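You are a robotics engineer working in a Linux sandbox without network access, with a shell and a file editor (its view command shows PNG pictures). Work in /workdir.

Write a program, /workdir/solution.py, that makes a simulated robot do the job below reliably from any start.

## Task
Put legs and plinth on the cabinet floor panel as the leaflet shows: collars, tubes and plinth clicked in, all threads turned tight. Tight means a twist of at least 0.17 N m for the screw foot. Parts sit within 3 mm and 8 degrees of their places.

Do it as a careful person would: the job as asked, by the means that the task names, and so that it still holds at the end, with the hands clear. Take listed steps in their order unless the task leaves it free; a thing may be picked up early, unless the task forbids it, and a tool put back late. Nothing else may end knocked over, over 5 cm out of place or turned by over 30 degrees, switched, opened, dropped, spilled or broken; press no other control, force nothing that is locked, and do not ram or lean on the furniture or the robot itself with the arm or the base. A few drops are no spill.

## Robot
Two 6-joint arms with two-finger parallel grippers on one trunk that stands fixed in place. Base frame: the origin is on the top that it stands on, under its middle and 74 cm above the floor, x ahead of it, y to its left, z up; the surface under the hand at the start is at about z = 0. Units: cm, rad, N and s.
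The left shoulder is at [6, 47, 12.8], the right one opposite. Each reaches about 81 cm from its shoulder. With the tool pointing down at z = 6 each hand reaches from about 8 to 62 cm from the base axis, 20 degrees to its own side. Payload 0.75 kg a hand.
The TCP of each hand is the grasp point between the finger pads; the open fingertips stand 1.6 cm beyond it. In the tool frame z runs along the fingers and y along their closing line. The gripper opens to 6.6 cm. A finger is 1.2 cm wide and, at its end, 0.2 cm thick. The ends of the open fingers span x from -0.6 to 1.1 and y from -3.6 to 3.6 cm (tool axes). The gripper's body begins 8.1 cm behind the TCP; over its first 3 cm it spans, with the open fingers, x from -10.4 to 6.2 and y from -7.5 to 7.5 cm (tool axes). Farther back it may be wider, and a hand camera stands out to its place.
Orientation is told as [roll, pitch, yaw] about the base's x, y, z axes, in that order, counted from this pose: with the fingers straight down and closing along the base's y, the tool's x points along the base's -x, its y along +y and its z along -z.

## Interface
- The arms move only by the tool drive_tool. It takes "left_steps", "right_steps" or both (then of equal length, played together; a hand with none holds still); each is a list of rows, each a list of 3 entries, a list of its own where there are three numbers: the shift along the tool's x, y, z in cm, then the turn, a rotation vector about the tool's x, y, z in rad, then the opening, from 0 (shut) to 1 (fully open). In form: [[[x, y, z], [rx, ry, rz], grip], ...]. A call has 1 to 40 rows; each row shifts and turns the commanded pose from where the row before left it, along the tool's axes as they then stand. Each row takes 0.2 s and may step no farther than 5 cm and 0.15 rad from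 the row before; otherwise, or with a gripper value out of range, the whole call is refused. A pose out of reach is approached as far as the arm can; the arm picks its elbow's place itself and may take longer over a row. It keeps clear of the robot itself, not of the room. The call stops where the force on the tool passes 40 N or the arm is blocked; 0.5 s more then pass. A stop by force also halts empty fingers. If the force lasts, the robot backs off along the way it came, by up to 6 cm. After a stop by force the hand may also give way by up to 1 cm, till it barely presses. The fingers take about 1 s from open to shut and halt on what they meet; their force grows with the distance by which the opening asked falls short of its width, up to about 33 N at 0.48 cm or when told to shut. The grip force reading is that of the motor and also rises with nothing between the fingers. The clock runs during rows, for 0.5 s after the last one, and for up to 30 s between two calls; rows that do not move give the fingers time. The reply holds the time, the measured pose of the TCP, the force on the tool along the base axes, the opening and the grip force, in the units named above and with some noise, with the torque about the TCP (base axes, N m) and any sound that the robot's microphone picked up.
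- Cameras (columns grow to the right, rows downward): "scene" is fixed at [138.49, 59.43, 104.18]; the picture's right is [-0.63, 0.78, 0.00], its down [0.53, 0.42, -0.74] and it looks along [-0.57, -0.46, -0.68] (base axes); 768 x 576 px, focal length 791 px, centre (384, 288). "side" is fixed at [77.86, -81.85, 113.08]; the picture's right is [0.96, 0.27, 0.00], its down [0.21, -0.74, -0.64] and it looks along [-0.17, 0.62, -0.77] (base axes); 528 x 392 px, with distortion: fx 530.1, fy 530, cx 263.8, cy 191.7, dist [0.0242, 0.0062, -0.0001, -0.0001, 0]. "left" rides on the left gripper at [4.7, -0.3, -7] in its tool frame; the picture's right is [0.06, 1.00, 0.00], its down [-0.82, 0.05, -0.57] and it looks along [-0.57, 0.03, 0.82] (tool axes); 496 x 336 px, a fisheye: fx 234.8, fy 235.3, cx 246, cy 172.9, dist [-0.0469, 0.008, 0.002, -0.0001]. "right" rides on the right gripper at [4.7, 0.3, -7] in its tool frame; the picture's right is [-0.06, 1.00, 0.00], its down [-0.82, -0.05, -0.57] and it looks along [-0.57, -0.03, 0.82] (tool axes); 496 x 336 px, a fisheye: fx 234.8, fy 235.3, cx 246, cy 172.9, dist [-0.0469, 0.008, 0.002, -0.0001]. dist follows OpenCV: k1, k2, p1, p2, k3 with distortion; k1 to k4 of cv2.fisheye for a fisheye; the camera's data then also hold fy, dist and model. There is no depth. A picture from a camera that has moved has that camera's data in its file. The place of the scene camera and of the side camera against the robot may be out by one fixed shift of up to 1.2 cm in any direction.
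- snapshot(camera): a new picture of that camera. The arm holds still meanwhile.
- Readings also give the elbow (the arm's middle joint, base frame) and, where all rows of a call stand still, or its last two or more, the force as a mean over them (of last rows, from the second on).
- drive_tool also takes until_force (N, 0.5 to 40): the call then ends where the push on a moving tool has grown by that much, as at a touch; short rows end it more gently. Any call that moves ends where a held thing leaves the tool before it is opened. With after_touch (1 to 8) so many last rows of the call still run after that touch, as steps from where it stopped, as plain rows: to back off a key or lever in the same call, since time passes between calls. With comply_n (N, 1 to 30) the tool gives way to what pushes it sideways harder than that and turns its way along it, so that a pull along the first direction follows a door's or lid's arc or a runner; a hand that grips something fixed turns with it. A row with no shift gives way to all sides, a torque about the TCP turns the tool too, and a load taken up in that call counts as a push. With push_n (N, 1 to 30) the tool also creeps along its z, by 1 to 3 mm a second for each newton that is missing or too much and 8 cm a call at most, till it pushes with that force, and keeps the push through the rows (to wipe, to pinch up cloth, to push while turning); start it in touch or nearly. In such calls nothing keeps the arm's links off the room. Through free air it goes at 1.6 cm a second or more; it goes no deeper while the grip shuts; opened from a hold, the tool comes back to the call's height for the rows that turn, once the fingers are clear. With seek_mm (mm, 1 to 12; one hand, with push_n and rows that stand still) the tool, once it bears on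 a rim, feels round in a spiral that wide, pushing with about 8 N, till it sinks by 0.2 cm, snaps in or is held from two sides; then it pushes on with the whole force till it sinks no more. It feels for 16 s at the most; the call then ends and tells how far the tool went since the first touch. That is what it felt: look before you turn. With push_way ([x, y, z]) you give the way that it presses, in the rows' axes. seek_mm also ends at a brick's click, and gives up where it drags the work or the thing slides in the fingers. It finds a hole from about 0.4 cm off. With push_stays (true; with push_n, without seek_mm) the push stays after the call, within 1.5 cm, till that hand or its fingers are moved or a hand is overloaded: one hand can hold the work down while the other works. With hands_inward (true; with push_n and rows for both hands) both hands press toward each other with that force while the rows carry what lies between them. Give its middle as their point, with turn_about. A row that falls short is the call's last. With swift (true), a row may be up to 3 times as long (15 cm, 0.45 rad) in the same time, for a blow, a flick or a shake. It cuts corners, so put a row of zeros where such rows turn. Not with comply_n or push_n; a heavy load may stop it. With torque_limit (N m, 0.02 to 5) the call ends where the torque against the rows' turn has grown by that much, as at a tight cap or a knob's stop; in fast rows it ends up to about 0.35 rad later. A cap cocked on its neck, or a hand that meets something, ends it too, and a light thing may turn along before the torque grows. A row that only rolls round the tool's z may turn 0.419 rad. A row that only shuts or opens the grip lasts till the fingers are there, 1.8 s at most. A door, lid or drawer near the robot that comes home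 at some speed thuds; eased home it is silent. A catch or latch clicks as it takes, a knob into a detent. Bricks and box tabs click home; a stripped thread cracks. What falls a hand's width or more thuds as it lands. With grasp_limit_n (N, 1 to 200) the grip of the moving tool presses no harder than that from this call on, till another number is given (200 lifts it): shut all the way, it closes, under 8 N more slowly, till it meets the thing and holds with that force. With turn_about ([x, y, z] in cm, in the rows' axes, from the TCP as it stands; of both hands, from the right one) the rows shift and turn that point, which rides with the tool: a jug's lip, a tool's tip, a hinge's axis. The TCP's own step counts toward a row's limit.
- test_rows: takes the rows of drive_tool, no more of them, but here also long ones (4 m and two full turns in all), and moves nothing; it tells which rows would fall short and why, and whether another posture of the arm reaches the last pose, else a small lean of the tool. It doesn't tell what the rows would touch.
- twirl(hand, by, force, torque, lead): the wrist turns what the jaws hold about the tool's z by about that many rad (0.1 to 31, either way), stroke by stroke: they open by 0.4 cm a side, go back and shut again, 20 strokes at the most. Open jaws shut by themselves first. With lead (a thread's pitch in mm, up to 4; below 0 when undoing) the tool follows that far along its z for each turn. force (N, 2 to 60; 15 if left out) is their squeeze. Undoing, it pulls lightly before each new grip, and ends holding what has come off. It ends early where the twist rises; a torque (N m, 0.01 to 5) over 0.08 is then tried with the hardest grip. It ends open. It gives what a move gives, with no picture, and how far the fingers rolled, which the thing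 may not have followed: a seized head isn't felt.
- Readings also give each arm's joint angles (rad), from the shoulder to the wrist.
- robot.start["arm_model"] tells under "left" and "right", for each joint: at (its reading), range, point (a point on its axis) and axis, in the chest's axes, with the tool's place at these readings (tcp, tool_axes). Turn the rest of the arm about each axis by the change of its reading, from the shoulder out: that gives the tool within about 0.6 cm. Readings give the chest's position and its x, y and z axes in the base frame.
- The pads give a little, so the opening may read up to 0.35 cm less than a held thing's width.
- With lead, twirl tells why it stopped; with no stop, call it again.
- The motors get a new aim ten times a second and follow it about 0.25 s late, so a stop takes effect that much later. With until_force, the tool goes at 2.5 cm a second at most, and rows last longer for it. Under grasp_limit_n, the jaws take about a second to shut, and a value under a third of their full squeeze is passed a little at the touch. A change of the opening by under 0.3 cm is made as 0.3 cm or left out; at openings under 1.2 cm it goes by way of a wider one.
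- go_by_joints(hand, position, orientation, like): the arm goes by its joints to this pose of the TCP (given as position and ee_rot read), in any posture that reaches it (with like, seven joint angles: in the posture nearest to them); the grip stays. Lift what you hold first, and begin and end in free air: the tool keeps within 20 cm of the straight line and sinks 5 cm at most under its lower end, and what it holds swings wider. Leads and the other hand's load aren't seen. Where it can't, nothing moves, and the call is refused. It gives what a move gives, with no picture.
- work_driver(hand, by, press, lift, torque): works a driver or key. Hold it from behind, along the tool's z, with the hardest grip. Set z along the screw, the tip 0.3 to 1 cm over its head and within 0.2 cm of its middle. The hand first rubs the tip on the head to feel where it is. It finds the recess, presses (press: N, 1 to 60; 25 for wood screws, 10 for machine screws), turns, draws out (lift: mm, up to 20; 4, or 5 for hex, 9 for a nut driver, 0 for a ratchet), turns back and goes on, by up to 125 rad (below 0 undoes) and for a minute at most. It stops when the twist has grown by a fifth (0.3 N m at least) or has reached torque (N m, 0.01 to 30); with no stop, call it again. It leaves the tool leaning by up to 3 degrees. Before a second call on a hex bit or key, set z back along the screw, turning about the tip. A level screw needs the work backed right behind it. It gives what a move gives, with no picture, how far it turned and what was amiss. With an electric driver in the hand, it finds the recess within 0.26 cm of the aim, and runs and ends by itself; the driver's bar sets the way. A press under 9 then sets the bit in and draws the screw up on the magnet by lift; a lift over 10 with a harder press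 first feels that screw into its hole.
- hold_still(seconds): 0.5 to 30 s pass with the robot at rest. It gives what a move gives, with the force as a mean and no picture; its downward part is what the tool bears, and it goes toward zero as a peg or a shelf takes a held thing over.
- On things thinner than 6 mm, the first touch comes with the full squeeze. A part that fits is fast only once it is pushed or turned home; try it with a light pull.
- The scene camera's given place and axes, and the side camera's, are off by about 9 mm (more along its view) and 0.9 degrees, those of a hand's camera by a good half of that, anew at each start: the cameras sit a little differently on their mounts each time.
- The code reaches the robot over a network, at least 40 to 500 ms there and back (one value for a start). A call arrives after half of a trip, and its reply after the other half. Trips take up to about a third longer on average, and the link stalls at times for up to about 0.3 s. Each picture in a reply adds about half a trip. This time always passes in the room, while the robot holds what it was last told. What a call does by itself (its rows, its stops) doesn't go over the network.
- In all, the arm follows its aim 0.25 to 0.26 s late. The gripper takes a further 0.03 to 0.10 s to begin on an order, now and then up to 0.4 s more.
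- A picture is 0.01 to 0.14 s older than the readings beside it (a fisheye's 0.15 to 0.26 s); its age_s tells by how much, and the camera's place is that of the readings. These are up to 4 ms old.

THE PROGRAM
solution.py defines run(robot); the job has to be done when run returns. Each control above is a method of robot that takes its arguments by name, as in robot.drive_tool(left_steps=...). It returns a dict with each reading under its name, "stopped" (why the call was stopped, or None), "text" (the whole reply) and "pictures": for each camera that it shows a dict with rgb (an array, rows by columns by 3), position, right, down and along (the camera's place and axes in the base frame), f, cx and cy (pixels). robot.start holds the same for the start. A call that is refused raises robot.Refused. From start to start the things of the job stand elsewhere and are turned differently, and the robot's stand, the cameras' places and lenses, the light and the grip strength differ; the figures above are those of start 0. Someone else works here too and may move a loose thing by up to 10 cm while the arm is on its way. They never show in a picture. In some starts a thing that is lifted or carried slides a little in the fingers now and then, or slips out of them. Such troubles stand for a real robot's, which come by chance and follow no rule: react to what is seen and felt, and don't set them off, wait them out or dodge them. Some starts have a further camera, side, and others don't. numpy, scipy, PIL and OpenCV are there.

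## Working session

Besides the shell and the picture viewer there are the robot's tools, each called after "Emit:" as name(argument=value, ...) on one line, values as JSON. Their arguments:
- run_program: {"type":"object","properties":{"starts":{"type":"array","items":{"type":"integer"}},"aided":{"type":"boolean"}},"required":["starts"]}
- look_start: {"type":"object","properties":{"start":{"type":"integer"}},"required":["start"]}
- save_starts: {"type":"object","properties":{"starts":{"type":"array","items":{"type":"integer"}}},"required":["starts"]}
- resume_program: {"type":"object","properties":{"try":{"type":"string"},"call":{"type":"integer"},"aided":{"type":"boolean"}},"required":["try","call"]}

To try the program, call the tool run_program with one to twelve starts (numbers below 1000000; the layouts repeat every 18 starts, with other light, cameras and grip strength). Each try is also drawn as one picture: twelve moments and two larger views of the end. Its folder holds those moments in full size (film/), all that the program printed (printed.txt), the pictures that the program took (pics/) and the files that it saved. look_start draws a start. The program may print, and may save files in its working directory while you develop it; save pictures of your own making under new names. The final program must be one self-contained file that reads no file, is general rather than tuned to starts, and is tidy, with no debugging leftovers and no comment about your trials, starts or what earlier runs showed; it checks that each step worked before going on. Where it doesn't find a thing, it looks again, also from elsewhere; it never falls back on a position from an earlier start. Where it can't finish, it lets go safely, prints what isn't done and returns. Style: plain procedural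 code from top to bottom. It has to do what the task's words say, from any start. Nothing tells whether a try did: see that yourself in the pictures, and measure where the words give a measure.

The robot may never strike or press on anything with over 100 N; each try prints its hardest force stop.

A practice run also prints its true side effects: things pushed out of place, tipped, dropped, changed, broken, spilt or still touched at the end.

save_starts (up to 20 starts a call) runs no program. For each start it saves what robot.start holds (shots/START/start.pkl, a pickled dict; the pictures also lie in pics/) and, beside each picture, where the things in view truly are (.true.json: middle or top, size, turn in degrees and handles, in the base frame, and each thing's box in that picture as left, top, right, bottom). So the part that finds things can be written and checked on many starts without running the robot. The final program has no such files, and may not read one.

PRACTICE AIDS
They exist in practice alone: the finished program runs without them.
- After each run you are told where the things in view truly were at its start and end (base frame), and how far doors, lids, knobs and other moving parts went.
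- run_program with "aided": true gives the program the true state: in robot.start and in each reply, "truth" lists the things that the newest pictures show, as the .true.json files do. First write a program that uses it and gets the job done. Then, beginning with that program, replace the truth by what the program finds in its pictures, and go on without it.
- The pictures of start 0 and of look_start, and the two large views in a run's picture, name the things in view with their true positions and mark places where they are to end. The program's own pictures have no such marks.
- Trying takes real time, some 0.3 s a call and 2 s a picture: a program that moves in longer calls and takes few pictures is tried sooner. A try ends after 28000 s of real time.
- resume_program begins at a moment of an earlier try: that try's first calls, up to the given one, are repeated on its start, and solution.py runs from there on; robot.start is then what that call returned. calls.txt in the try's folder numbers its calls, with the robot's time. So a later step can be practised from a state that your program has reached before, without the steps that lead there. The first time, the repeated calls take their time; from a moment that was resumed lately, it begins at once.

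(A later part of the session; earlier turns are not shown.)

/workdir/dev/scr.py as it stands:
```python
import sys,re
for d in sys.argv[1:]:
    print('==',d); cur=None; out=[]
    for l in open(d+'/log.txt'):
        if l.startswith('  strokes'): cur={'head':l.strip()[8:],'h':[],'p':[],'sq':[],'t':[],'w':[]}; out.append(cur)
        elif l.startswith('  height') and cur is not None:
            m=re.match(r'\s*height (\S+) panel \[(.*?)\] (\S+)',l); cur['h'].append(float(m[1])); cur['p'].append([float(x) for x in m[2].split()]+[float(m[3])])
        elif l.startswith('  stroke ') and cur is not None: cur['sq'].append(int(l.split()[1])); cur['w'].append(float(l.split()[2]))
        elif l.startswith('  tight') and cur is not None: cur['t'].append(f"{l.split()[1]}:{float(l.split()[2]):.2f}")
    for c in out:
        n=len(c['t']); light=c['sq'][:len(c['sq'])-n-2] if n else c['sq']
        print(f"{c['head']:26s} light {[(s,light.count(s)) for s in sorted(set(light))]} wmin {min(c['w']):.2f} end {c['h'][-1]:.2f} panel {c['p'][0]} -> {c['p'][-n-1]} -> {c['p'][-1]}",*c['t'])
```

```bash
cd /workdir && python3 dev/scr.py runs/031_* | sed 's/light //; s/wmin //' | cut -c1-190; grep -h measured runs/031_*/log.txt | awk '{printf "%s ", $2}'
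```

```text
== runs/031_start2016
right 1.0 [1.05 0.52]      [(6, 38)] 5.04 end -0.00 panel [-0.35, -0.11, -0.1] -> [-0.4, -0.3, -0.7] -> [-0.46, -0.33, -0.9] 12:0.48 12:0.53
right 0.9 [ 1.55 -0.29]    [(6, 11)] 5.06 end 0.00 panel [-0.48, -0.42, -0.8] -> [-0.74, -0.66, -2.2] -> [-0.75, -0.66, -2.1] 12:0.43 12:0.49
left 0.8 [ 0.21 -1.1 ]     [(6, 16)] 5.06 end -0.00 panel [-0.85, -0.77, -1.7] -> [-1.03, -0.36, -1.4] -> [-1.02, -0.37, -1.6] 12:0.21 12:-0.05 12:0.19 12:-0.06 14:0.27 14:0.30
left 0.8 [ 0.48 -1.61]     [(6, 10)] 5.02 end 0.00 panel [-0.92, -0.41, -1.4] -> [-0.71, -0.25, -0.9] -> [-0.78, -0.25, -1.1] 12:0.13 12:0.18 12:0.21 12:0.26 14:0.29
== runs/031_start2018
right 1.0 [1.04 0.52]      [(6, 38)] 5.05 end -0.00 panel [-0.12, -0.25, -0.4] -> [-0.06, -0.3, -0.5] -> [-0.05, -0.35, -0.6] 12:-0.09 12:-0.29 12:-0.16 12:-0.05 14:-0.01 14:0.04 14:-0.33 16
right 1.0 [1.17 0.52]      [] 5.05 end -0.00 panel [-0.06, -0.42, -0.8] -> [-0.07, -0.37, -0.6] -> [0.02, -0.37, -0.6] 12:0.10 12:-0.15 12:0.12 12:-0.20 14:0.17 14:0.06 14:0.18 16:0.22 16:0.
right 1.0 [1.17 0.51]      [] 5.05 end -0.00 panel [-0.01, -0.42, -0.8] -> [-0.02, -0.31, -0.4] -> [0.05, -0.4, -0.7] 12:-0.16 12:-0.08 12:0.18 12:0.01 14:0.25 14:-0.07 14:0.08 16:0.19 16:-0
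right 0.9 [0.91 0.52]      [] 5.05 end 0.00 panel [-0.0, -0.41, -0.8] -> [0.01, -0.4, -0.7] -> [0.04, -0.38, -0.7] 12:-0.11 12:-0.13 12:-0.21 12:0.07 14:0.10 14:0.25 14:0.21 16:0.26
right 0.9 [ 1.56 -0.28]    [(6, 11)] 5.02 end 0.00 panel [0.16, -0.45, -0.4] -> [-0.5, -1.02, -2.6] -> [-0.58, -1.07, -2.8] 12:0.35 12:0.42
left 0.8 [ 0.22 -1.09]     [(6, 16)] 5.05 end -0.00 panel [-0.67, -1.11, -2.7] -> [-1.02, -0.8, -2.0] -> [-0.93, -0.88, -1.8] 12:0.32 12:0.32
left 0.8 [ 0.5  -1.59]     [(6, 10)] 5.05 end 0.00 panel [-0.83, -0.86, -2.0] -> [-0.85, -0.75, -1.8] -> [-0.85, -0.74, -1.8] 12:0.24 12:0.28
== runs/031_start2021
right 1.0 [1.05 0.53]      [(6, 38)] 5.04 end -0.00 panel [-0.31, -0.07, -0.5] -> [-0.14, -0.28, -0.5] -> [-0.19, -0.26, -0.5] 12:0.20 12:0.32 12:0.31
right 0.9 [ 1.57 -0.26]    [(6, 11)] 5.04 end 0.00 panel [-0.17, -0.36, -0.7] -> [-0.42, -0.69, -1.7] -> [-0.5, -0.76, -1.9] 12:0.36 12:0.12 12:0.32
left 0.8 [ 0.23 -1.08]     [(6, 16)] 5.07 end -0.00 panel [-0.79, -0.74, -1.6] -> [-0.86, -0.59, -1.1] -> [-0.87, -0.57, -1.1] 12:0.45 12:0.35
left 0.8 [ 0.51 -1.58]     [(6, 10)] 5.07 end -0.00 panel [-0.77, -0.61, -1.1] -> [-0.73, -0.55, -0.7] -> [-0.73, -0.56, -0.8] 12:0.45 12:0.30
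== runs/031_start2022
right 1.0 [1.03 0.51]      [(6, 38)] 5.05 end 0.00 panel [-0.15, -0.08, 0.1] -> [-0.19, -0.25, -0.5] -> [-0.36, -0.35, -0.9] 12:0.15 12:0.02 12:-0.11 12:0.13 14:0.15 14:0.07 14:0.27 16:0.40
right 0.9 [ 1.55 -0.28]    [(6, 11)] 5.05 end 0.00 panel [-0.46, -0.52, -1.2] -> [-0.43, -0.57, -1.8] -> [-0.51, -0.63, -2.1] 12:0.25 12:0.52
left 0.8 [ 0.22 -1.09]     [(6, 16)] 5.05 end -0.00 panel [-0.57, -0.67, -1.9] -> [-0.49, -0.56, -2.5] -> [-0.44, -0.61, -2.4] 12:0.30 12:0.32
left 0.8 [ 0.48 -1.61]     [(6, 10)] 5.05 end 0.00 panel [-0.22, -0.63, -2.5] -> [-0.43, -0.54, -1.8] -> [-0.39, -0.55, -1.8] 12:0.53 12:0.48
== runs/031_start2023
== runs/031_start2025
right 1.0 [1.04 0.52]      [(6, 38)] 5.04 end 0.00 panel [-0.18, -0.17, -0.5] -> [-0.18, -0.22, -0.6] -> [-0.2, -0.23, -0.7] 12:0.54 12:0.49
right 0.9 [ 1.55 -0.29]    [(6, 11)] 5.04 end -0.00 panel [-0.27, -0.33, -0.9] -> [-0.33, -0.41, -1.4] -> [-0.52, -0.6, -2.2] 12:0.00 12:0.22 12:-0.12 12:0.34 14:0.52
left 0.8 [ 0.22 -1.09]     [(6, 16)] 5.04 end -0.00 panel [-0.66, -0.66, -2.1] -> [-0.81, -0.45, -1.6] -> [-0.79, -0.46, -1.5] 12:0.34 12:0.29
left 0.5 [ 0.5  -1.59]     [(6, 10)] 5.06 end -0.00 panel [-0.71, -0.54, -1.5] -> [-0.69, -0.48, -1.4] -> [-0.67, -0.51, -1.4] 12:0.53 12:0.38
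== runs/031_start2026
right 1.0 [1.05 0.52]      [(6, 38)] 5.06 end -0.00 panel [-0.23, -0.06, -0.5] -> [-0.22, -0.15, -0.6] -> [-0.39, -0.13, -0.9] 12:0.58 12:0.53
right 0.9 [ 1.67 -0.29]    [(6, 11)] 5.06 end 0.00 panel [-0.63, -0.3, -1.6] -> [-0.22, -0.2, -1.1] -> [-0.21, -0.2, -1.2] 12:0.50 12:0.49
left 0.8 [ 0.24 -1.2 ]     [(6, 14)] 5.06 end 0.00 panel [-0.37, -0.27, -0.8] -> [-0.82, 0.24, 0.6] -> [-0.79, 0.24, 0.5] 12:0.33 12:0.41
left 0.5 [ 0.53 -1.56]     [(6, 10)] 5.04 end 0.00 panel [-0.63, 0.12, 0.6] -> [-0.55, 0.17, 0.3] -> [-0.53, 0.09, 0.3] 12:0.09 12:0.31 12:0.32
== runs/031_start2027
right 1.0 [1.03 0.51]      [(6, 38)] 5.07 end 0.00 panel [-0.16, -0.14, -0.4] -> [-0.22, -0.14, -0.9] -> [-0.25, -0.19, -1.0] 12:-0.03 12:-0.02 12:-0.03 12:0.14 14:-0.10 14:-0.12 14:0.12 16:
right 0.9 [1.02 0.5 ]      [] 5.07 end 0.00 panel [-0.29, -0.18, -1.0] -> [-0.28, -0.19, -1.0] -> [-0.34, -0.21, -1.2] 12:-0.19 12:0.18 12:0.14 12:0.07 14:0.18 14:0.21 14:0.26 16:-0.11 16:0.
right 0.9 [ 1.53 -0.3 ]    [(6, 11)] 5.03 end 0.00 panel [-0.46, -0.41, -1.6] -> [-0.68, -0.69, -2.6] -> [-0.72, -0.71, -2.7] 12:0.47 12:0.50
left 0.8 [ 0.21 -1.1 ]     [(6, 16)] 5.03 end -0.00 panel [-0.84, -0.74, -2.6] -> [-1.08, -0.43, -1.7] -> [-1.13, -0.47, -1.8] 12:0.28 12:0.23
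left 0.8 [ 0.48 -1.61]     [(6, 10)] 5.07 end 0.00 panel [-1.0, -0.5, -1.8] -> [-1.17, -0.27, -1.0] -> [-1.15, -0.26, -1.0] 12:0.43 12:0.40
== runs/031_start2028
right 1.0 [1.15 0.5 ]      [(6, 31)] 5.04 end -0.00 panel [-0.3, -0.05, -0.4] -> [-0.37, -0.12, -0.7] -> [-0.38, -0.14, -0.8] 12:0.30 12:0.29
right 0.9 [ 1.66 -0.3 ]    [(6, 11)] 5.06 end -0.00 panel [-0.3, -0.19, -0.7] -> [-0.18, -0.16, -0.9] -> [-0.16, -0.19, -0.8] 12:0.41 12:0.54
left 0.8 [ 0.22 -1.22]     [(6, 14)] 5.04 end -0.00 panel [-0.21, -0.26, -0.7] -> [-0.57, 0.18, 0.2] -> [-0.58, 0.18, 0.3] 12:0.11 12:0.05 12:0.30 12:0.11 14:0.40
left 0.5 [ 0.51 -1.59]     [(6, 10)] 5.04 end 0.00 panel [-0.54, 0.07, 0.1] -> [-0.72, 0.01, 1.1] -> [-0.72, -0.05, 1.0] 12:0.30 12:0.25
== runs/031_start2029
right 1.0 [1.16 0.51]      [(6, 31)] 5.05 end 0.00 panel [-0.63, -0.08, -0.3] -> [-0.69, -0.3, -0.9] -> [-0.71, -0.31, -1.0] 12:0.41 12:0.54
right 0.9 [ 1.67 -0.29]    [(6, 11)] 5.04 end 0.00 panel [-0.89, -0.43, -1.2] -> [-0.59, -0.47, -1.5] -> [-0.68, -0.51, -1.8] 12:0.03 12:0.30 12:0.28
left 0.8 [ 0.22 -1.22]     [(6, 14)] 5.04 end -0.00 panel [-0.77, -0.63, -1.9] -> [-0.82, -0.39, -2.0] -> [-0.78, -0.39, -2.0] 12:0.15 12:-0.29 12:-0.13 12:-0.01 14:0.25 14:0.16 14:0.21 16:0
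left 0.5 [ 0.49 -1.6 ]     [(6, 10)] 5.05 end 0.00 panel [-0.55, -0.57, -1.8] -> [-0.57, -0.51, -1.9] -> [-0.6, -0.53, -1.9] 12:0.40 12:0.41
== runs/031_start2032
right 1.0 [1.18 0.53]      [(6, 31)] 5.05 end 0.00 panel [-0.29, 0.06, -0.1] -> [-0.35, -0.18, -0.5] -> [-0.33, -0.19, -0.4] 12:0.53 12:0.62
right 0.9 [ 1.68 -0.28]    [(6, 11)] 5.05 end 0.00 panel [-0.41, -0.23, -0.7] -> [-0.26, -0.31, -0.9] -> [-0.28, -0.31, -0.9] 12:0.34 12:0.34
left 0.8 [ 0.22 -1.22]     [(6, 14)] 5.05 end 0.00 panel [-0.33, -0.44, -0.5] -> [-0.54, 0.02, 0.2] -> [-0.55, 0.05, 0.3] 12:0.42 12:0.41
left 0.4 [ 0.51 -1.59]     [(6, 10)] 5.05 end -0.00 panel [-0.35, 0.0, 0.2] -> [-0.35, -0.1, -0.0] -> [-0.37, -0.13, -0.1] 12:0.18 12:0.25 12:0.28
== runs/031_start2033
right 1.0 [0.9  0.51]      [(6, 51)] 5.05 end -0.00 panel [-0.16, -0.19, -0.3] -> [0.03, -0.28, -0.2] -> [0.03, -0.27, -0.3] 12:0.20 12:0.18 12:0.10 12:0.12 14:0.20 14:0.24 14:0.11 16:0.22 1
right 0.9 [ 1.56 -0.28]    [(6, 11)] 5.05 end -0.00 panel [-0.06, -0.34, -0.4] -> [-0.23, -0.73, -1.4] -> [-0.25, -0.72, -1.5] 12:0.30 12:0.12 12:0.24
left 0.8 [ 0.23 -1.08]     [(6, 16)] 5.05 end 0.00 panel [-0.28, -0.81, -0.9] -> [-0.65, -0.19, -0.2] -> [-0.55, -0.17, -0.2] 12:0.19 12:-0.18 12:0.02 12:0.11 14:0.21 14:0.06 14:0.19 16:0.28
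left 0.5 [ 0.52 -1.58]     [(6, 10)] 5.05 end -0.00 panel [-0.36, -0.2, -0.2] -> [-0.24, -0.3, -0.7] -> [-0.21, -0.31, -0.7] 12:0.33 12:0.19 12:0.20 12:0.17 14:0.31
-0.069 -0.083 -0.106 -0.056 -0.034 -0.032 -0.031 -0.026 -0.014 -0.044 -0.075 -0.057 -0.079 -0.093 -0.112 -0.073 -0.049 -0.061 -0.135 -0.049 -0.034 -0.036 -0.118 -0.136 -0.051 -0.044 -0.046 -0.034 -0.049 -0.047 -0.051 -0.063 -0.025 -0.053 -0.042 -0.033 -0.045 0.017 -0.028 -0.083 -0.113 -0.1 -0.03 -0.032 -0.093 -0.107 -0.061 -0.058 -0.037 
```

```bash
cd /workdir; ls; ls dev; wc -l dev/p*.py; grep -n "shows\|setback\|not where" runs/031_start2023/log.txt | head -60
```

```text
dev
pics
runs
shots
solution.py
start0
an1.py
an10.py
an11.py
an12.py
an2.py
an3.py
an4.py
an5.py
an6.py
an7.py
an8.py
an9.py
ba.py
build.sh
cp.sh
devtools.py
dv.py
e1.py
e10.py
e11.py
e12.py
e13.py
e14.py
e15.py
e16.py
e2.py
e3.py
e4.py
e5.py
e6.py
e7.py
e8.py
e9.py
explore2.py
final.py
fing.py
head.txt
holes0.py
mont.py
off.py
old_screw.txt
p1_geom.py
p2_kin.py
p3_shapes.py
p4_fit.py
p4b_find.py
p5_arm.py
p6_move.py
p7_plan.py
p8_steps.py
p8t_screw.py
p9_job.py
parts.py
plot.py
scr.py
scr2.py
seq.py
sub.py
summ.py
t1.py
t10.py
t11.py
t12.py
t13.py
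t14.py
t15.py
t16.py
t17.py
t18.py
t19.py
t2.py
t20.py
t21.py
t22.py
t3.py
t4.py
t5.py
t6.py
t7.py
t8.py
t9.py
  123 dev/p1_geom.py
   47 dev/p2_kin.py
  196 dev/p3_shapes.py
  188 dev/p4_fit.py
  164 dev/p4b_find.py
  172 dev/p5_arm.py
  229 dev/p6_move.py
  179 dev/p7_plan.py
  245 dev/p8_steps.py
  133 dev/p8t_screw.py
  135 dev/p9_job.py
   37 dev/parts.py
   23 dev/plot.py
 1871 total
35:  shows collar [65. 63.]
37:  shows collar [89. 65.]
40:  shows collar [74.02 50.12]
49:  shows collar [63. 63.]
51:  shows collar [87. 87.]
54:  shows collar [83.36 67.36]
78:  shows tube [66.56 66.56]
80:  shows tube [78.89 74.12]
83:  shows tube [67. 49.]
93:  shows collar [39. 39.]
95:  shows collar [54. 46.]
98:  shows collar [43.47 27.47]
108:  shows collar [59.99 59.99]
110:  shows collar [88. 87.]
113:  shows collar [86.65 69.65]
130:  shows tube [35.48 34.48]
132:  shows tube [50. 49.]
135:  shows tube [74. 73.]
144:  shows collar [57. 57.]
146:  shows collar [81. 70.]
149:  shows collar [64.65 46.65]
176:  shows tube [72.85 59.83]
178:  shows tube [85.82 71.06]
181:  shows tube [91.99 73.99]
190:  shows collar [80.78 77.78]
192:  shows collar [84.97 78.97]
195:  shows collar [88. 75.]
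212:  shows tube [37.5 37.5]
214:  shows tube [48. 35.]
217:  shows tube [38. 22.]
226:  shows tube [71.78 42.87]
228:  shows tube [77.84 35.86]
232:  shows tube [58. 26.]
251:  shows tube [66.86 64.86]
253:  shows tube [60. 51.]
256:  shows tube [55. 35.]
285:  shows tube [64.46 46.92]
287:  shows tube [66. 41.]
290:  shows tube [53. 35.]
299:  shows tube [72.58 41.93]
301:  shows tube [79.88 37.92]
305:  shows tube [58. 27.]
329:  shows tube [90.47 54.82]
331:  shows tube [77.06 43.73]
334:  shows tube [65. 34.]
352:  shows clip [163. 157.]
354:  shows clip [178.  91.]
357:  shows clip [147.99  40.  ]
358:Setback: a clip is not where it was seen.
375:  shows clip [160. 153.]
377:  shows clip [178.  91.]
380:  shows clip [147.94  38.96]
381:Setback: a clip is not where it was seen.
398:  shows clip [161. 153.]
400:  shows clip [178.  90.]
403:  shows clip [147.99  32.99]
404:Setback: a clip is not where it was seen.
421:  shows clip [164. 158.]
423:  shows clip [178.  90.]
426:  shows clip [146.97  41.99]
```

```bash
cd /workdir; cat dev/p5_arm.py
```

```text
# ---------------------------------------------------------------- knowing where a hand really is

class Setback(Exception):
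    """A step went otherwise than planned."""


def succeeds(action, *arguments):
    """Carry out an action, and tell of any trouble instead of passing it on."""
    try:
        action(*arguments)
        return True
    except Exception as trouble:
        print(f"Setback: {trouble}.")
        trace("exception", None, trouble)
        return False


HANDS = ("left", "right")
FULL_WIDTH = 6.6
# What is unknown of an arm: its joints' offsets, a nudge of its base and a nudge of its tool.
ARM_SPREAD = np.r_[0.015, 0.025, 0.04, 0.06, 0.06, 0.06, 2.0, 2.0, 1.5, 0.008, 0.008, 0.02, [0.3] * 3, [0.015] * 3]


def corrected_model(model, errors):
    base = nudged(pose(model["points"][1]), errors[6:12]) @ pose(-model["points"][1])
    return {"at": model["at"] - errors[:6], "range": model["range"], "points": put(base, model["points"]),
            "axes": model["axes"] @ base[:3, :3].T, "tool": base @ model["tool"] @ pose(errors[12:15], rot(errors[15:]))}


def new_arm(start, hand):
    model = arm_from_model(start["arm_model"][hand], frame(start["chest position"], start["chest axes"]))
    q = inverse(model, read_pose(start, hand), read_joints(start, hand))[0]
    mount = inv(read_pose(start, hand)) @ camera_pose(start["pictures"][hand])
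    return {"hand": hand, "model": model, "real": model, "errors": np.zeros(18), "doubt": np.diag(ARM_SPREAD ** 2),
            "q": q, "aim": q, "q_seen": q, "told_mount": mount, "mount": mount, "width": start[hand + "_width"],
            "grip": 1.0, "held": None, "in_hand": None, "as_taken": None, "way": np.zeros(6), "in_step": False, "parked": False,
            "gain": 1.0, "carry": None, "rounding": np.eye(4)}


def tool_pose(arm):
    return forward(arm["real"], arm["q"])[0]


def note(job, reply):
    """Take over the readings of a reply."""
    for arm in job["arms"].values():
        arm["q"] = inverse(arm["model"], read_pose(reply, arm["hand"]), read_joints(reply, arm["hand"]))[0]
        arm["width"] = reply[arm["hand"] + "_width"]
        if arm["held"] is not None:
            arm["held"]["T"] = tool_pose(arm) @ arm["in_hand"]
    job["snaps"] += sum(line.startswith("heard") and ("snap" in line or "click" in line) for line in reply["text"].split("\n"))
    return reply


def camera_slopes(arm):
    C = tool_pose(arm) @ arm["mount"]
    return np.stack([gap(forward(corrected_model(arm["model"], arm["errors"] + 1e-4 * e), arm["q"])[0] @ arm["mount"], C) * 1e4
                     for e in np.eye(18)], 1)


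def snapshot(job, camera):
    return picture(job["robot"].snapshot(camera=camera)["pictures"][camera])


def look(job, arm):
    """Take a picture with the hand's camera and fit the hand's pose, the panel and the loose parts to it.

    Returns the view: the picture, its camera's pose and all that it may show."""
    pic = snapshot(job, arm["hand"])
    arm["q"] = inverse(arm["model"], camera_pose(pic) @ inv(arm["told_mount"]), arm["q"])[0]
    moved = min(1.0, np.linalg.norm(arm["q"] - arm["q_seen"]))
    arm["doubt"][12:, 12:] += covariance(0.05, 0.002) * (moved + 0.05)
    arm["q_seen"] = arm["q"]
    H = camera_slopes(arm)
    spread = H @ arm["doubt"] @ H.T + covariance(0.02, 0.001)
    guess = tool_pose(arm) @ arm["mount"]
    if arm["held"] is not None:
        arm["held"]["T"] = tool_pose(arm) @ arm["in_hand"]
    things = job["things"] + fingers(tool_pose(arm), arm["width"])
    used = [k for k, t in enumerate(job["things"]) if not t.get("held")]
    C, reaches, least_share = guess, (8, 5, 3, 2, 2), 0.19
    if np.trace(spread[3:, 3:]) > 0.015 ** 2:
        C, reaches, least_share = align_roughly(pic, guess, things, spread), (12, 8, 5, 3, 2, 2), 0.33
        things = job["things"] + fingers(C @ inv(arm["mount"]), arm["width"])
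    judge_light(pic, C, things, arm["gain"])
    free = {k: things[k]["spread"] for k in used if "spread" in things[k] and "hole" not in things[k]}
    C, after, seen = fit(pic, C, things, spread, free, used, reaches)
    trace("look", arm, pic, C, things, seen, gap(C, guess))
    if share(seen) < least_share:
        arm["doubt"] += np.diag(ARM_SPREAD ** 2) / 4
        raise Setback(f"the {arm['hand']} hand's picture does not match the kit")
    for j, k in enumerate(free):
        things[k]["spread"] = after[6 + 6 * j:12 + 6 * j, 6 + 6 * j:12 + 6 * j] + level(0.03, 1e-4 if things[k]["kind"] in ROUND else 0.003)
    for t, counts in zip(things, seen):
        t["seen"] = counts
    gain = arm["doubt"] @ H.T @ np.linalg.inv(spread)
    arm["errors"] = arm["errors"] + gain @ gap(C, guess)
    arm["doubt"] = arm["doubt"] - gain @ (spread - after[:6, :6]) @ gain.T
    arm["real"], arm["gain"] = corrected_model(arm["model"], arm["errors"]), pic["gain"]
    return pic, C, job["things"] + fingers(C @ inv(arm["mount"]), arm["width"])


def look_from_afar(job, camera):
    """Take a picture with a fixed camera and fit that camera's pose and the panel's to it. Returns the view."""
    pic, things = snapshot(job, camera), list(job["things"])
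    judge_light(pic, camera_pose(pic), things)
    used = [k for k, t in enumerate(things) if not t.get("held")]
    C, _, seen = fit(pic, camera_pose(pic), things, covariance(2, 0.025), {0: job["panel"]["spread"]}, used, (24, 16, 12, 8, 5, 3, 2, 2))
    trace("look", None, pic, C, things, seen, gap(C, camera_pose(pic)))
    judge_light(pic, C, things)
    return pic, C, things


def shows(view, part):
    """Whether a view shows the part where it is believed to be: most of its outline, or for a black part its whole body."""
    pic, C, things = view
    trace("shows", None, part["kind"], part["seen"])
    if part["kind"] not in ROUND:
        return part["seen"][1] >= (0.3 if part["kind"] == "clip" else 0.15) * part["seen"][0] - 2
    if part["seen"][1] > max(6, 0.5 * part["seen"][0]):
        return True
    uv = project(pic, put(inv(C) @ part["T"], outline(part, C[:3, 3])[:, :3]))
    uv = np.stack(np.meshgrid(*np.linspace(uv.min(0), uv.max(0), 40).T), -1)
    own = (render(pic, C, things, uv)[2] == next(k for k, t in enumerate(things) if t is part)) & in_picture(pic, uv)
    own = cv2.erode(own.astype(np.uint8), np.ones((3, 3))) > 0
    dark = sample(pic["image"], uv).mean(2)[own] < 72 * pic["gain"].mean()
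    trace("fill", None, part["kind"], part["seen"], own.sum(), dark.sum())
    return len(dark) > 100 and dark.mean() > 0.8


def refit(view, part, spread, reaches=(20, 14, 9, 6, 4, 3, 2, 2)):
    """Fit one part's pose to a view. Returns the covariance of that pose."""
    pic, C, things = view
    before = part["T"]  # dev
    k = next(k for k, t in enumerate(things) if t is part)
    _, after, seen = fit(pic, C, things, covariance(1e-3, 1e-4), {k: spread}, [k], reaches)
    part["seen"] = seen[k]
    trace("refit", None, pic, C, things, seen, gap(part["T"], before))
    return after[6:, 6:]


def slide_spread(tool, part):
    """The covariance of a held part's pose: it may slide between the pads and pivot about them, and a clip may turn."""
    T = part["T"]
    lever = T[:3, 3] - (tool @ PAD)[:3, 3]
    ways = [np.r_[tool[:3, i] * s, 0, 0, 0] for i, s in enumerate((0.2, 0.04, 0.2))]
    ways += [np.r_[np.cross(tool[:3, i], lever), tool[:3, i]] * s for i, s in enumerate((0.006, 0.06, 0.006))]
    ways += [np.r_[0, 0, 0, T[:3, 2]] * 0.04 * (part["kind"] == "clip")]
    return np.array(ways).T @ np.array(ways)


def centred(kind, in_hand):
    """A part's pose in the hand after the fingers have drawn it to their middle and set it square to them."""
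    if kind == "plinth":
        turn = np.cross(in_hand[:3, 0], np.array([0, np.sign(in_hand[1, 0]), 0]))
    else:
        turn = np.cross(in_hand[:3, 2], [0, -in_hand[1, 2], 0])
    at = put(in_hand, GRIP_AT[kind])
    return pose(at * [1, 0, 1], rot(turn)) @ pose(-at) @ in_hand


def look_at_held(job, arm):
    """Look, and measure how the held part sits in the fingers."""
    part = arm["held"]
    view = look(job, arm)
    tool = view[1] @ inv(arm["mount"])
    part["T"] = tool @ arm["as_taken"]
    spread = refit(view, part, slide_spread(tool, part))
    if part["kind"] == "plinth":
        refit(look_from_afar(job, "scene"), part, spread + covariance(0.01, 1e-4), (5, 3, 2, 2))
    arm["in_hand"] = inv(tool) @ part["T"]
```

```bash
cd /workdir; cat dev/p8_steps.py; cat dev/p9_job.py
```

```text
# ---------------------------------------------------------------- taking and setting down

# Where a part is tried on its seat in turn: away from the shoulder, and across.
PECKS = 0.22 * np.array([(0, 0, 0), (-1, 0, 0), (1, 0, 0), (0, 1, 0), (0, -1, 0), (0, 0, 0), (-1.8, 0, 0), (-1, 1, 0), (-1, -1, 0), (1, 1, 0), (1, -1, 0)])


def above(arm, T, height):
    """T raised by a height, and drawn toward the shoulder as far as the arm's reach asks for."""
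    T = shifted(T, height * UP)
    a = bearing(arm, T[:3, 3])
    return shifted(T, -max(0, stretch(arm, T) - FULL_STRETCH) * 1.1 * np.array([np.cos(a), np.sin(a), 0]))


def rise(job, arm, height):
    """Lift the hand straight up, as nearly as the arm can."""
    qs = [arm["q"]]
    for h in np.linspace(0, max(height, 0.5), int(max(height, 0.5)) + 2)[1:]:
        qs.append(inverse(arm["real"], above(arm, tool_pose(arm), h), qs[-1])[0])
    follow(job, arm, qs[1:])


def lift_clear(job, arm):
    """Lift the hand straight up till it and its load are well clear of everything."""
    heights = np.arange(3, 14)
    clear = clearances(job, arm, [above(arm, tool_pose(arm), h) for h in heights])
    rise(job, arm, heights[np.argmax(clear >= min(3, clear.max()))])


def park(job, arm):
    p = arm["model"]["points"][1] * [1, 0.78, 0] + [35, 0, 24]
    travel(job, arm, pose(p, approach(bearing(arm, p), 0)), 0)
    arm["parked"] = True


def make_way(job, arm):
    for other in job["arms"].values():
        if other is not arm and not other["parked"]:
            park(job, other)
    arm["parked"], arm["in_step"] = False, False


def look_for(job, arm, part):
    if not shows(look(job, arm), part):
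        raise Setback(f"a {part['kind']} is not where it was seen")


def grips(arm, kind):
    return abs(arm["width"] - GRIP_WIDTH[kind] + 0.1) < 0.4


def check_hold(arm):
    if arm["width"] < 0.6:
        raise Setback(f"a {arm['held']['kind']} has slipped out of the {arm['hand']} hand")


def take(job, carry):
    """Come down on a part with open fingers, grip it and lift it."""
    arm, part, azimuth, tilt = carry["arm"], carry["part"], carry["from"], carry["tilt"]
    kind = part["kind"]
    make_way(job, arm)
    arm["grip"] = opening(kind) / FULL_WIDTH
    travel(job, arm, above(arm, grasp_poses(kind, part["T"], azimuth, tilt), 6))
    look_for(job, arm, part)
    follow(job, arm, line_to(arm, above(arm, grasp_poses(kind, part["T"], azimuth, tilt), 3)), 1)
    look_for(job, arm, part)
    trim(job, arm, PAD, above(arm, grasp_poses(kind, part["T"], azimuth, tilt), 3) @ PAD, np.array([0.3, 0.3, 1, 0.05, 0.05, 0.05]), tries=3)
    follow_on(job, arm, line_to(arm, grasp_poses(kind, part["T"], azimuth, tilt)), 1)
    look_for(job, arm, part)
    trim(job, arm, PAD, grasp_poses(kind, part["T"], azimuth, tilt) @ PAD, np.array([0.2, 0.2, 0.2, 0.025, 0.025, 0.04]))
    set_grip(job, arm, 0, 1, grasp_limit_n=200)
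    if not grips(arm, kind):
        raise Setback(f"the {arm['hand']} hand has no proper hold of a {kind}")
    arm["held"], arm["in_hand"], part["held"] = part, centred(kind, inv(tool_pose(arm)) @ part["T"]), True
    arm["as_taken"], arm["carry"] = arm["in_hand"], dict(carry, source=part["T"])
    trace("took", arm, kind, arm["width"], part["seen"], arm["in_hand"][:3, 3])
    lift_clear(job, arm)
    check_hold(arm)


def let_go(job, arm):
    part = arm["held"]
    bear_down(job, arm, arm["q"], part["T"][:3, 3], 0, 0)
    arm["held"], part["held"] = None, False
    set_grip(job, arm, opening(part["kind"]))


def turned_to_suit(carry, goal):
    """The goal of a round part turned about its axis, so that the hand gets there from the planned side."""
    if carry["part"]["kind"] not in ROUND:
        return goal
    along = inv(carry["arm"]["in_hand"])[:3, 1]
    return pose(goal[:3, 3], rot(UP * (yaw_of(goal) + carry["to"] + np.pi / 2 - np.arctan2(along[1], along[0]))))


def bring_over(job, carry, goal, height):
    """Bring the held part to a height over a pose."""
    arm = carry["arm"]
    travel(job, arm, above(arm, turned_to_suit(carry, goal) @ inv(arm["in_hand"]), height))
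    check_hold(arm)


def land(job, arm, goal, allowed, depth):
    """Line the held part up over a pose and lower it by the shoulder, to a depth under it if nothing is in the way."""
    follow(job, arm, line_to(arm, shifted(goal @ inv(arm["in_hand"]), 0.8 * UP)), 1)
    trim(job, arm, arm["in_hand"], goal, allowed, True)
    weight, friction = slack(arm, arm["q"])
    aim = arm["aim"].copy()
    aim[1] = (lowered_to(arm, arm["in_hand"], goal[2, 3] - depth) + weight + friction)[1] + 0.005
    arm["way"][1] = 1
    drive(job, arm, [aim], 1, 0.2)
    trace("landed", arm, arm["held"]["kind"], gap(arm["held"]["T"], goal))
    check_hold(arm)


def set_down(job, carry):
    """Stand the held part on a free spot."""
    arm, part = carry["arm"], carry["part"]
    bring_over(job, carry, carry["goal"], 3)
    succeeds(look_at_held, job, arm)
    goal = turned_to_suit(carry, carry["goal"])
    land(job, arm, goal, np.array([0.4, 0.4, 0.4, 0.025, 0.025, 0.05]), 0.3)
    for _ in range(2):
        if part["T"][2, 3] > goal[2, 3] + 0.2:
            drive(job, arm, [arm["aim"] + 0.01 * SHOULDER], 2)
    if part["T"][2, 3] > goal[2, 3] + 1:
        job["kept_clear"].append(thing("tube", goal))
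        raise Setback(f"something lies where a {part['kind']} was to stand")
    let_go(job, arm)
    part["T"] = pose(np.r_[part["T"][:2, 3], goal[2, 3]], rot(UP * yaw_of(part["T"])))
    part["spread"] = level(0.3, 1e-3 if part["kind"] in ROUND else 0.04)
    lift_clear(job, arm)


# ---------------------------------------------------------------- putting parts in their seats

def seat(job, kind, hole, height=None):
    """Where a part belongs, or that pose at another height over the panel."""
    panel = job["panel"]["T"]
    height = HOME[kind] if height is None else height
    if kind != "plinth":
        return panel @ pose(HOLES[hole] + height * UP)
    a, b = (put(inv(panel) @ part_in(job, "clip", h)["T"], SOCKET) for h in (0, 2))
    return panel @ pose(np.r_[(a + b)[:2] / 2, height], rot(UP * np.arctan2(a[0] - b[0], b[1] - a[1])))


def part_in(job, kind, hole):
    return next((t for t in job["things"] if t["kind"] == kind and t.get("hole") == hole), None)


def unsettle_panel(job):
    job["panel"]["spread"] = job["panel"]["spread"] + level(0.25, 0.015)


def press_home(job, arm, goal, clicks):
    """Press the held part down harder and harder, till the job's count of clicks has passed `clicks`.

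    The elbow's aim is eased so that the force that is read stays upright."""
    hand = arm["hand"]
    reply = bear_down(job, arm, solve(arm, goal @ inv(arm["in_hand"])), goal[:3, 3], 4, 2)
    out = np.array([np.cos(bearing(arm, goal[:3, 3])), np.sin(bearing(arm, goal[:3, 3])), 0])
    for force in (9, 14, 19, 23, 26, 29, 31, 33, 35, 36, 37, 37, 37):
        if job["snaps"] > clicks or reply["stopped"]:
            break
        read = np.array(reply[hand + "_mean force"])
        trace("press", arm, gap(arm["held"]["T"], goal)[:3], read)
        J = slopes_at(arm, arm["q"], arm["in_hand"])[1]
        torque = -J[2] * np.clip(force - read[2], -3, 7) + 0.7 * (out @ J[:3]) * (read @ out) * [0, 1, 1, 0, 0, 0]
        reply = drive(job, arm, [arm["aim"] + torque / 100 / STIFFNESS], 3)
    trace("pressed", arm, job["snaps"] - clicks, gap(arm["held"]["T"], goal)[:3], reply.get(hand + "_mean force"))


def put_in(job, carry, hole):
    """Lead the held part into its seat, peck by peck, and take it as far down as it goes."""
    arm, part = carry["arm"], carry["part"]
    kind = part["kind"]
    allowed = np.array([0.08, 0.08, 0.08, 0.02, 0.02, 0.1 if kind in ROUND else 0.015])
    if kind == "plinth":
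        allowed[3:] = 0.01, 0.02, 0.004
    clicks = job["snaps"]
    for n, peck in enumerate(PECKS):
        bring_over(job, carry, seat(job, kind, hole, MOUTH[kind]), 2 if n else 3)
        if peck.any():
            look(job, arm)
        else:
            look_at_held(job, arm)
        trace("checkpoint", arm, job, f"{kind}{hole}_{n}", carry)
        entry = turned_to_suit(carry, seat(job, kind, hole, MOUTH[kind]))
        land(job, arm, shifted(entry, rot(UP * bearing(arm, entry[:3, 3])) @ peck), allowed, 0.6)
        unsettle_panel(job)
        for _ in range(2):
            if part["T"][2, 3] > entry[2, 3] - 0.45:
                drive(job, arm, [arm["aim"] - 0.04 * slopes_at(arm, arm["q"], arm["in_hand"])[1][2] / STIFFNESS], 2)
                trace("pushed", arm, gap(part["T"], entry))
        if part["T"][2, 3] < entry[2, 3] - 0.42:
            goal = turned_to_suit(carry, seat(job, kind, hole, HOME[kind] + THREAD * (kind == "foot")))
            follow(job, arm, line_to(arm, goal @ inv(arm["in_hand"]), 0.5), 1)
            trace("lowered", arm, gap(part["T"], goal))
            if kind in ("clip", "foot"):
                bear_down(job, arm, solve(arm, goal @ inv(arm["in_hand"])), goal[:3, 3], 2)
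                trace("lowered", arm, gap(part["T"], goal))
                if part["T"][2, 3] < goal[2, 3] + 0.35:
                    return goal
            else:
                press_home(job, arm, goal, clicks)
                bear_down(job, arm, arm["q"], goal[:3, 3], 0)
        if job["snaps"] > clicks and kind not in ("clip", "foot"):
            return turned_to_suit(carry, seat(job, kind, hole))
        bear_down(job, arm, arm["q"], entry[:3, 3], 0, 0)
        rise(job, arm, entry[2, 3] + 1.5 - part["T"][2, 3])
    raise Setback(f"a {kind} does not go into its seat")


def straighten_clip(job, arm, hole):
    """Turn the held clip on its tube till its lug points at the plinth's edge."""
    clip = arm["held"]
    for _ in range(3):
        look_at_held(job, arm)
        off = wrap(yaw_of(job["panel"]["T"]) - yaw_of(clip["T"]))
        trace("clip off", arm, np.degrees(off), gap(clip["T"], seat(job, "clip", hole)))
        if abs(off) < 0.012:
            break
        trim(job, arm, arm["in_hand"], nudged(clip["T"], np.r_[0, 0, 0, UP * off]), np.array([0.1, 0.1, 0.1, 0.02, 0.02, 0.006]), tries=3)


def fit_part(job, kind, hole):
    """Bring a loose part of a kind to a hole's leg, by as many carries as it takes, and leave it in its seat."""
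    for _ in range(6):
        carry = next_carry(job, loose_parts(job, kind), seat(job, kind, hole))
        arm, part = carry["arm"], carry["part"]
        trace("carry", arm, carry)
        take(job, carry)
        if not carry["last"]:
            set_down(job, carry)
            continue
        goal = put_in(job, carry, hole)
        if kind == "clip":
            straighten_clip(job, arm, hole)
        let_go(job, arm)
        part["T"], part["hole"] = pose(seat(job, kind, hole)[:3, 3] * [1, 1, 0] + goal[2, 3] * UP, rot(UP * yaw_of(part["T"]))), hole
        if kind == "clip":
            refit(look(job, arm), part, covariance([0.03, 0.03, 0.1], [1e-3, 1e-3, 0.05]))
            trace("clip is", arm, gap(part["T"], seat(job, "clip", hole)))
        return lift_clear(job, arm)
    raise Setback(f"a {kind} does not get to its place")


# ---------------------------------------------------------------- the job

# The leaflet's steps; within a step the holes come in the order that leaves the hands most room.
STEPS = ([("collar", hole) for hole in (3, 2, 1, 0)] + [("tube", hole) for hole in (3, 1, 2, 0)] + [("clip", hole) for hole in (0, 2)]
         + [("foot", hole) for hole in (1, 0, 3, 2)] + [("plinth", 0)])
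# Rounds of places over a hand's own half of the board, and tilts, to look from.
LOOKOUTS = [[((-6, 12, 17), 0.45), ((-16, 32, 20), 0.05)], [((-7, 32, 19), 0.4), ((-17, 14, 20), 0.1)], [((-12, 21, 18), 0.5), ((-19, 43, 19), 0.1)]]


def fixed_cameras(job):
    return [camera for camera in job["robot"].start["pictures"] if camera not in HANDS]


def measure_mounts(job):
    """Find where each hand's camera sits; where the fingers do not stand out from the room, try against another background."""
    for hand, arm in job["arms"].items():
        fits = [fit_mount(picture(job["robot"].start["pictures"][hand]), arm["told_mount"], arm["width"])]
        if fits[0][1] < 0.7:
            park(job, arm)
            fits.append(fit_mount(snapshot(job, hand), arm["told_mount"], arm["width"]))
        arm["mount"] = max(fits, key=lambda f: f[1])[0]
        trace("mount", arm, [round(f[1], 2) for f in fits])


def locate_kit(job):
    """Find the board with the panel and the plinth: by a fixed camera, or else by any camera once the arms are out of the way."""
    for n, camera in enumerate(fixed_cameras(job) * 2 + list(HANDS)):
        if n == len(fixed_cameras(job)):
            for arm in job["arms"].values():
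                park(job, arm)
        things = find_kit(snapshot(job, camera))
        if things:
            job["things"], (job["panel"], job["board"], job["plinth"]) = things, things
            job["panel"]["spread"], job["plinth"]["spread"], job["panel_at_first"] = level(0.2, 0.01), level(0.2, 0.005), things[0]["T"]
            job["kept_clear"] = [{"kind": "leaflet", "T": job["board"]["T"], "shape": LEAFLET_ROOM}]
            return
    raise Setback("the panel is not to be seen")


def look_over(job, arm, lookouts):
    """The views of a hand's camera from some places over its half of the board."""
    board, views = job["board"]["T"], []
    side = np.sign(put(inv(board), arm["model"]["points"][1])[1])
    make_way(job, arm)
    arm["grip"] = 1.0
    for place, tilt in lookouts:
        p = put(board, np.array(place) * [1, side, 1])
        travel(job, arm, above(arm, pose(p, approach(bearing(arm, p), tilt)), 0), 3)
        try:
            views.append(look(job, arm))
        except Setback as trouble:
            print(f"Looking from elsewhere, as {trouble}.")
    park(job, arm)
    return views


def survey(job):
    """Find all loose parts afresh, from more and more places for as long as one is missing."""
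    job["things"] = [t for t in job["things"] if t["kind"] not in KIT or "hole" in t]
    job["panel"]["spread"] = level(1.0, 0.04)
    views = []
    for lookouts in LOOKOUTS:
        look_from_afar(job, "scene")
        views += [view for arm in job["arms"].values() for view in look_over(job, arm, lookouts)]
        views += [look_from_afar(job, camera) for camera in fixed_cameras(job)[:1 if lookouts is LOOKOUTS[0] else None]]
        find_parts(job, views)
        if not any(missing(job, kind) for kind in KIT):
            return


def put_down(job, arm):
    lift_clear(job, arm)
    set_down(job, plan_putting_down(job, arm["carry"]))


def withdraw(job, arm):
    """Open the fingers if they are shut on something, and take the hand up and away."""
    if arm["held"] is not None:
        arm["held"]["held"], arm["held"] = False, None
    if arm["grip"] == 0 and arm["width"] > 0.6:
        set_grip(job, arm, arm["width"] + 1.8)
    rise(job, arm, 17 - tool_pose(arm)[2, 3])
    park(job, arm)


def get_clear(job):
    """Put down what a hand still holds, and park both hands."""
    for arm in job["arms"].values():
        if arm["held"] is not None and arm["width"] > 0.6:
            succeeds(put_down, job, arm)
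        if not arm["parked"]:
            succeeds(withdraw, job, arm)


def name_of(kind, hole):
    return kind if kind == "plinth" else f"{kind} {hole + 1}"


def do_step(job, kind, hole, afresh):
    if afresh:
        survey(job)
    if afresh and kind == "foot" and part_in(job, kind, hole) is not None:
        measure_foot(job, part_in(job, kind, hole))
    if part_in(job, kind, hole) is None:
        trace("step", None, job, f"{kind}{hole}")
        fit_part(job, kind, hole)
    if kind == "foot":
        twist = screw_down(job, part_in(job, kind, hole))
        print(f"The {name_of(kind, hole)} is down and tight, at a twist of {twist:.2f} N m or more.")
    else:
        print(f"The {name_of(kind, hole)} " + ("is on its tube." if kind == "clip" else "has clicked in."))


def assemble(job, to_do):
    """Work off the steps. After a setback, get clear, look at everything again and have another go."""
    locate_kit(job)
    measure_mounts(job)
    setbacks = 0
    while to_do and setbacks < 5:
        if succeeds(do_step, job, *to_do[0], setbacks > 0 or not known_parts(job)):
            del to_do[0]
            setbacks = 0
        else:
            get_clear(job)
            setbacks += 1


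def run(robot):
    job = {"robot": robot, "snaps": 0, "things": [], "kept_clear": [], "arms": {hand: new_arm(robot.start, hand) for hand in HANDS}}
    to_do = list(STEPS)
    succeeds(assemble, job, to_do)
    get_clear(job)
    print("Not done: " + ", ".join(name_of(*step) for step in to_do) + "." if to_do else "Legs and plinth are fitted.")
```

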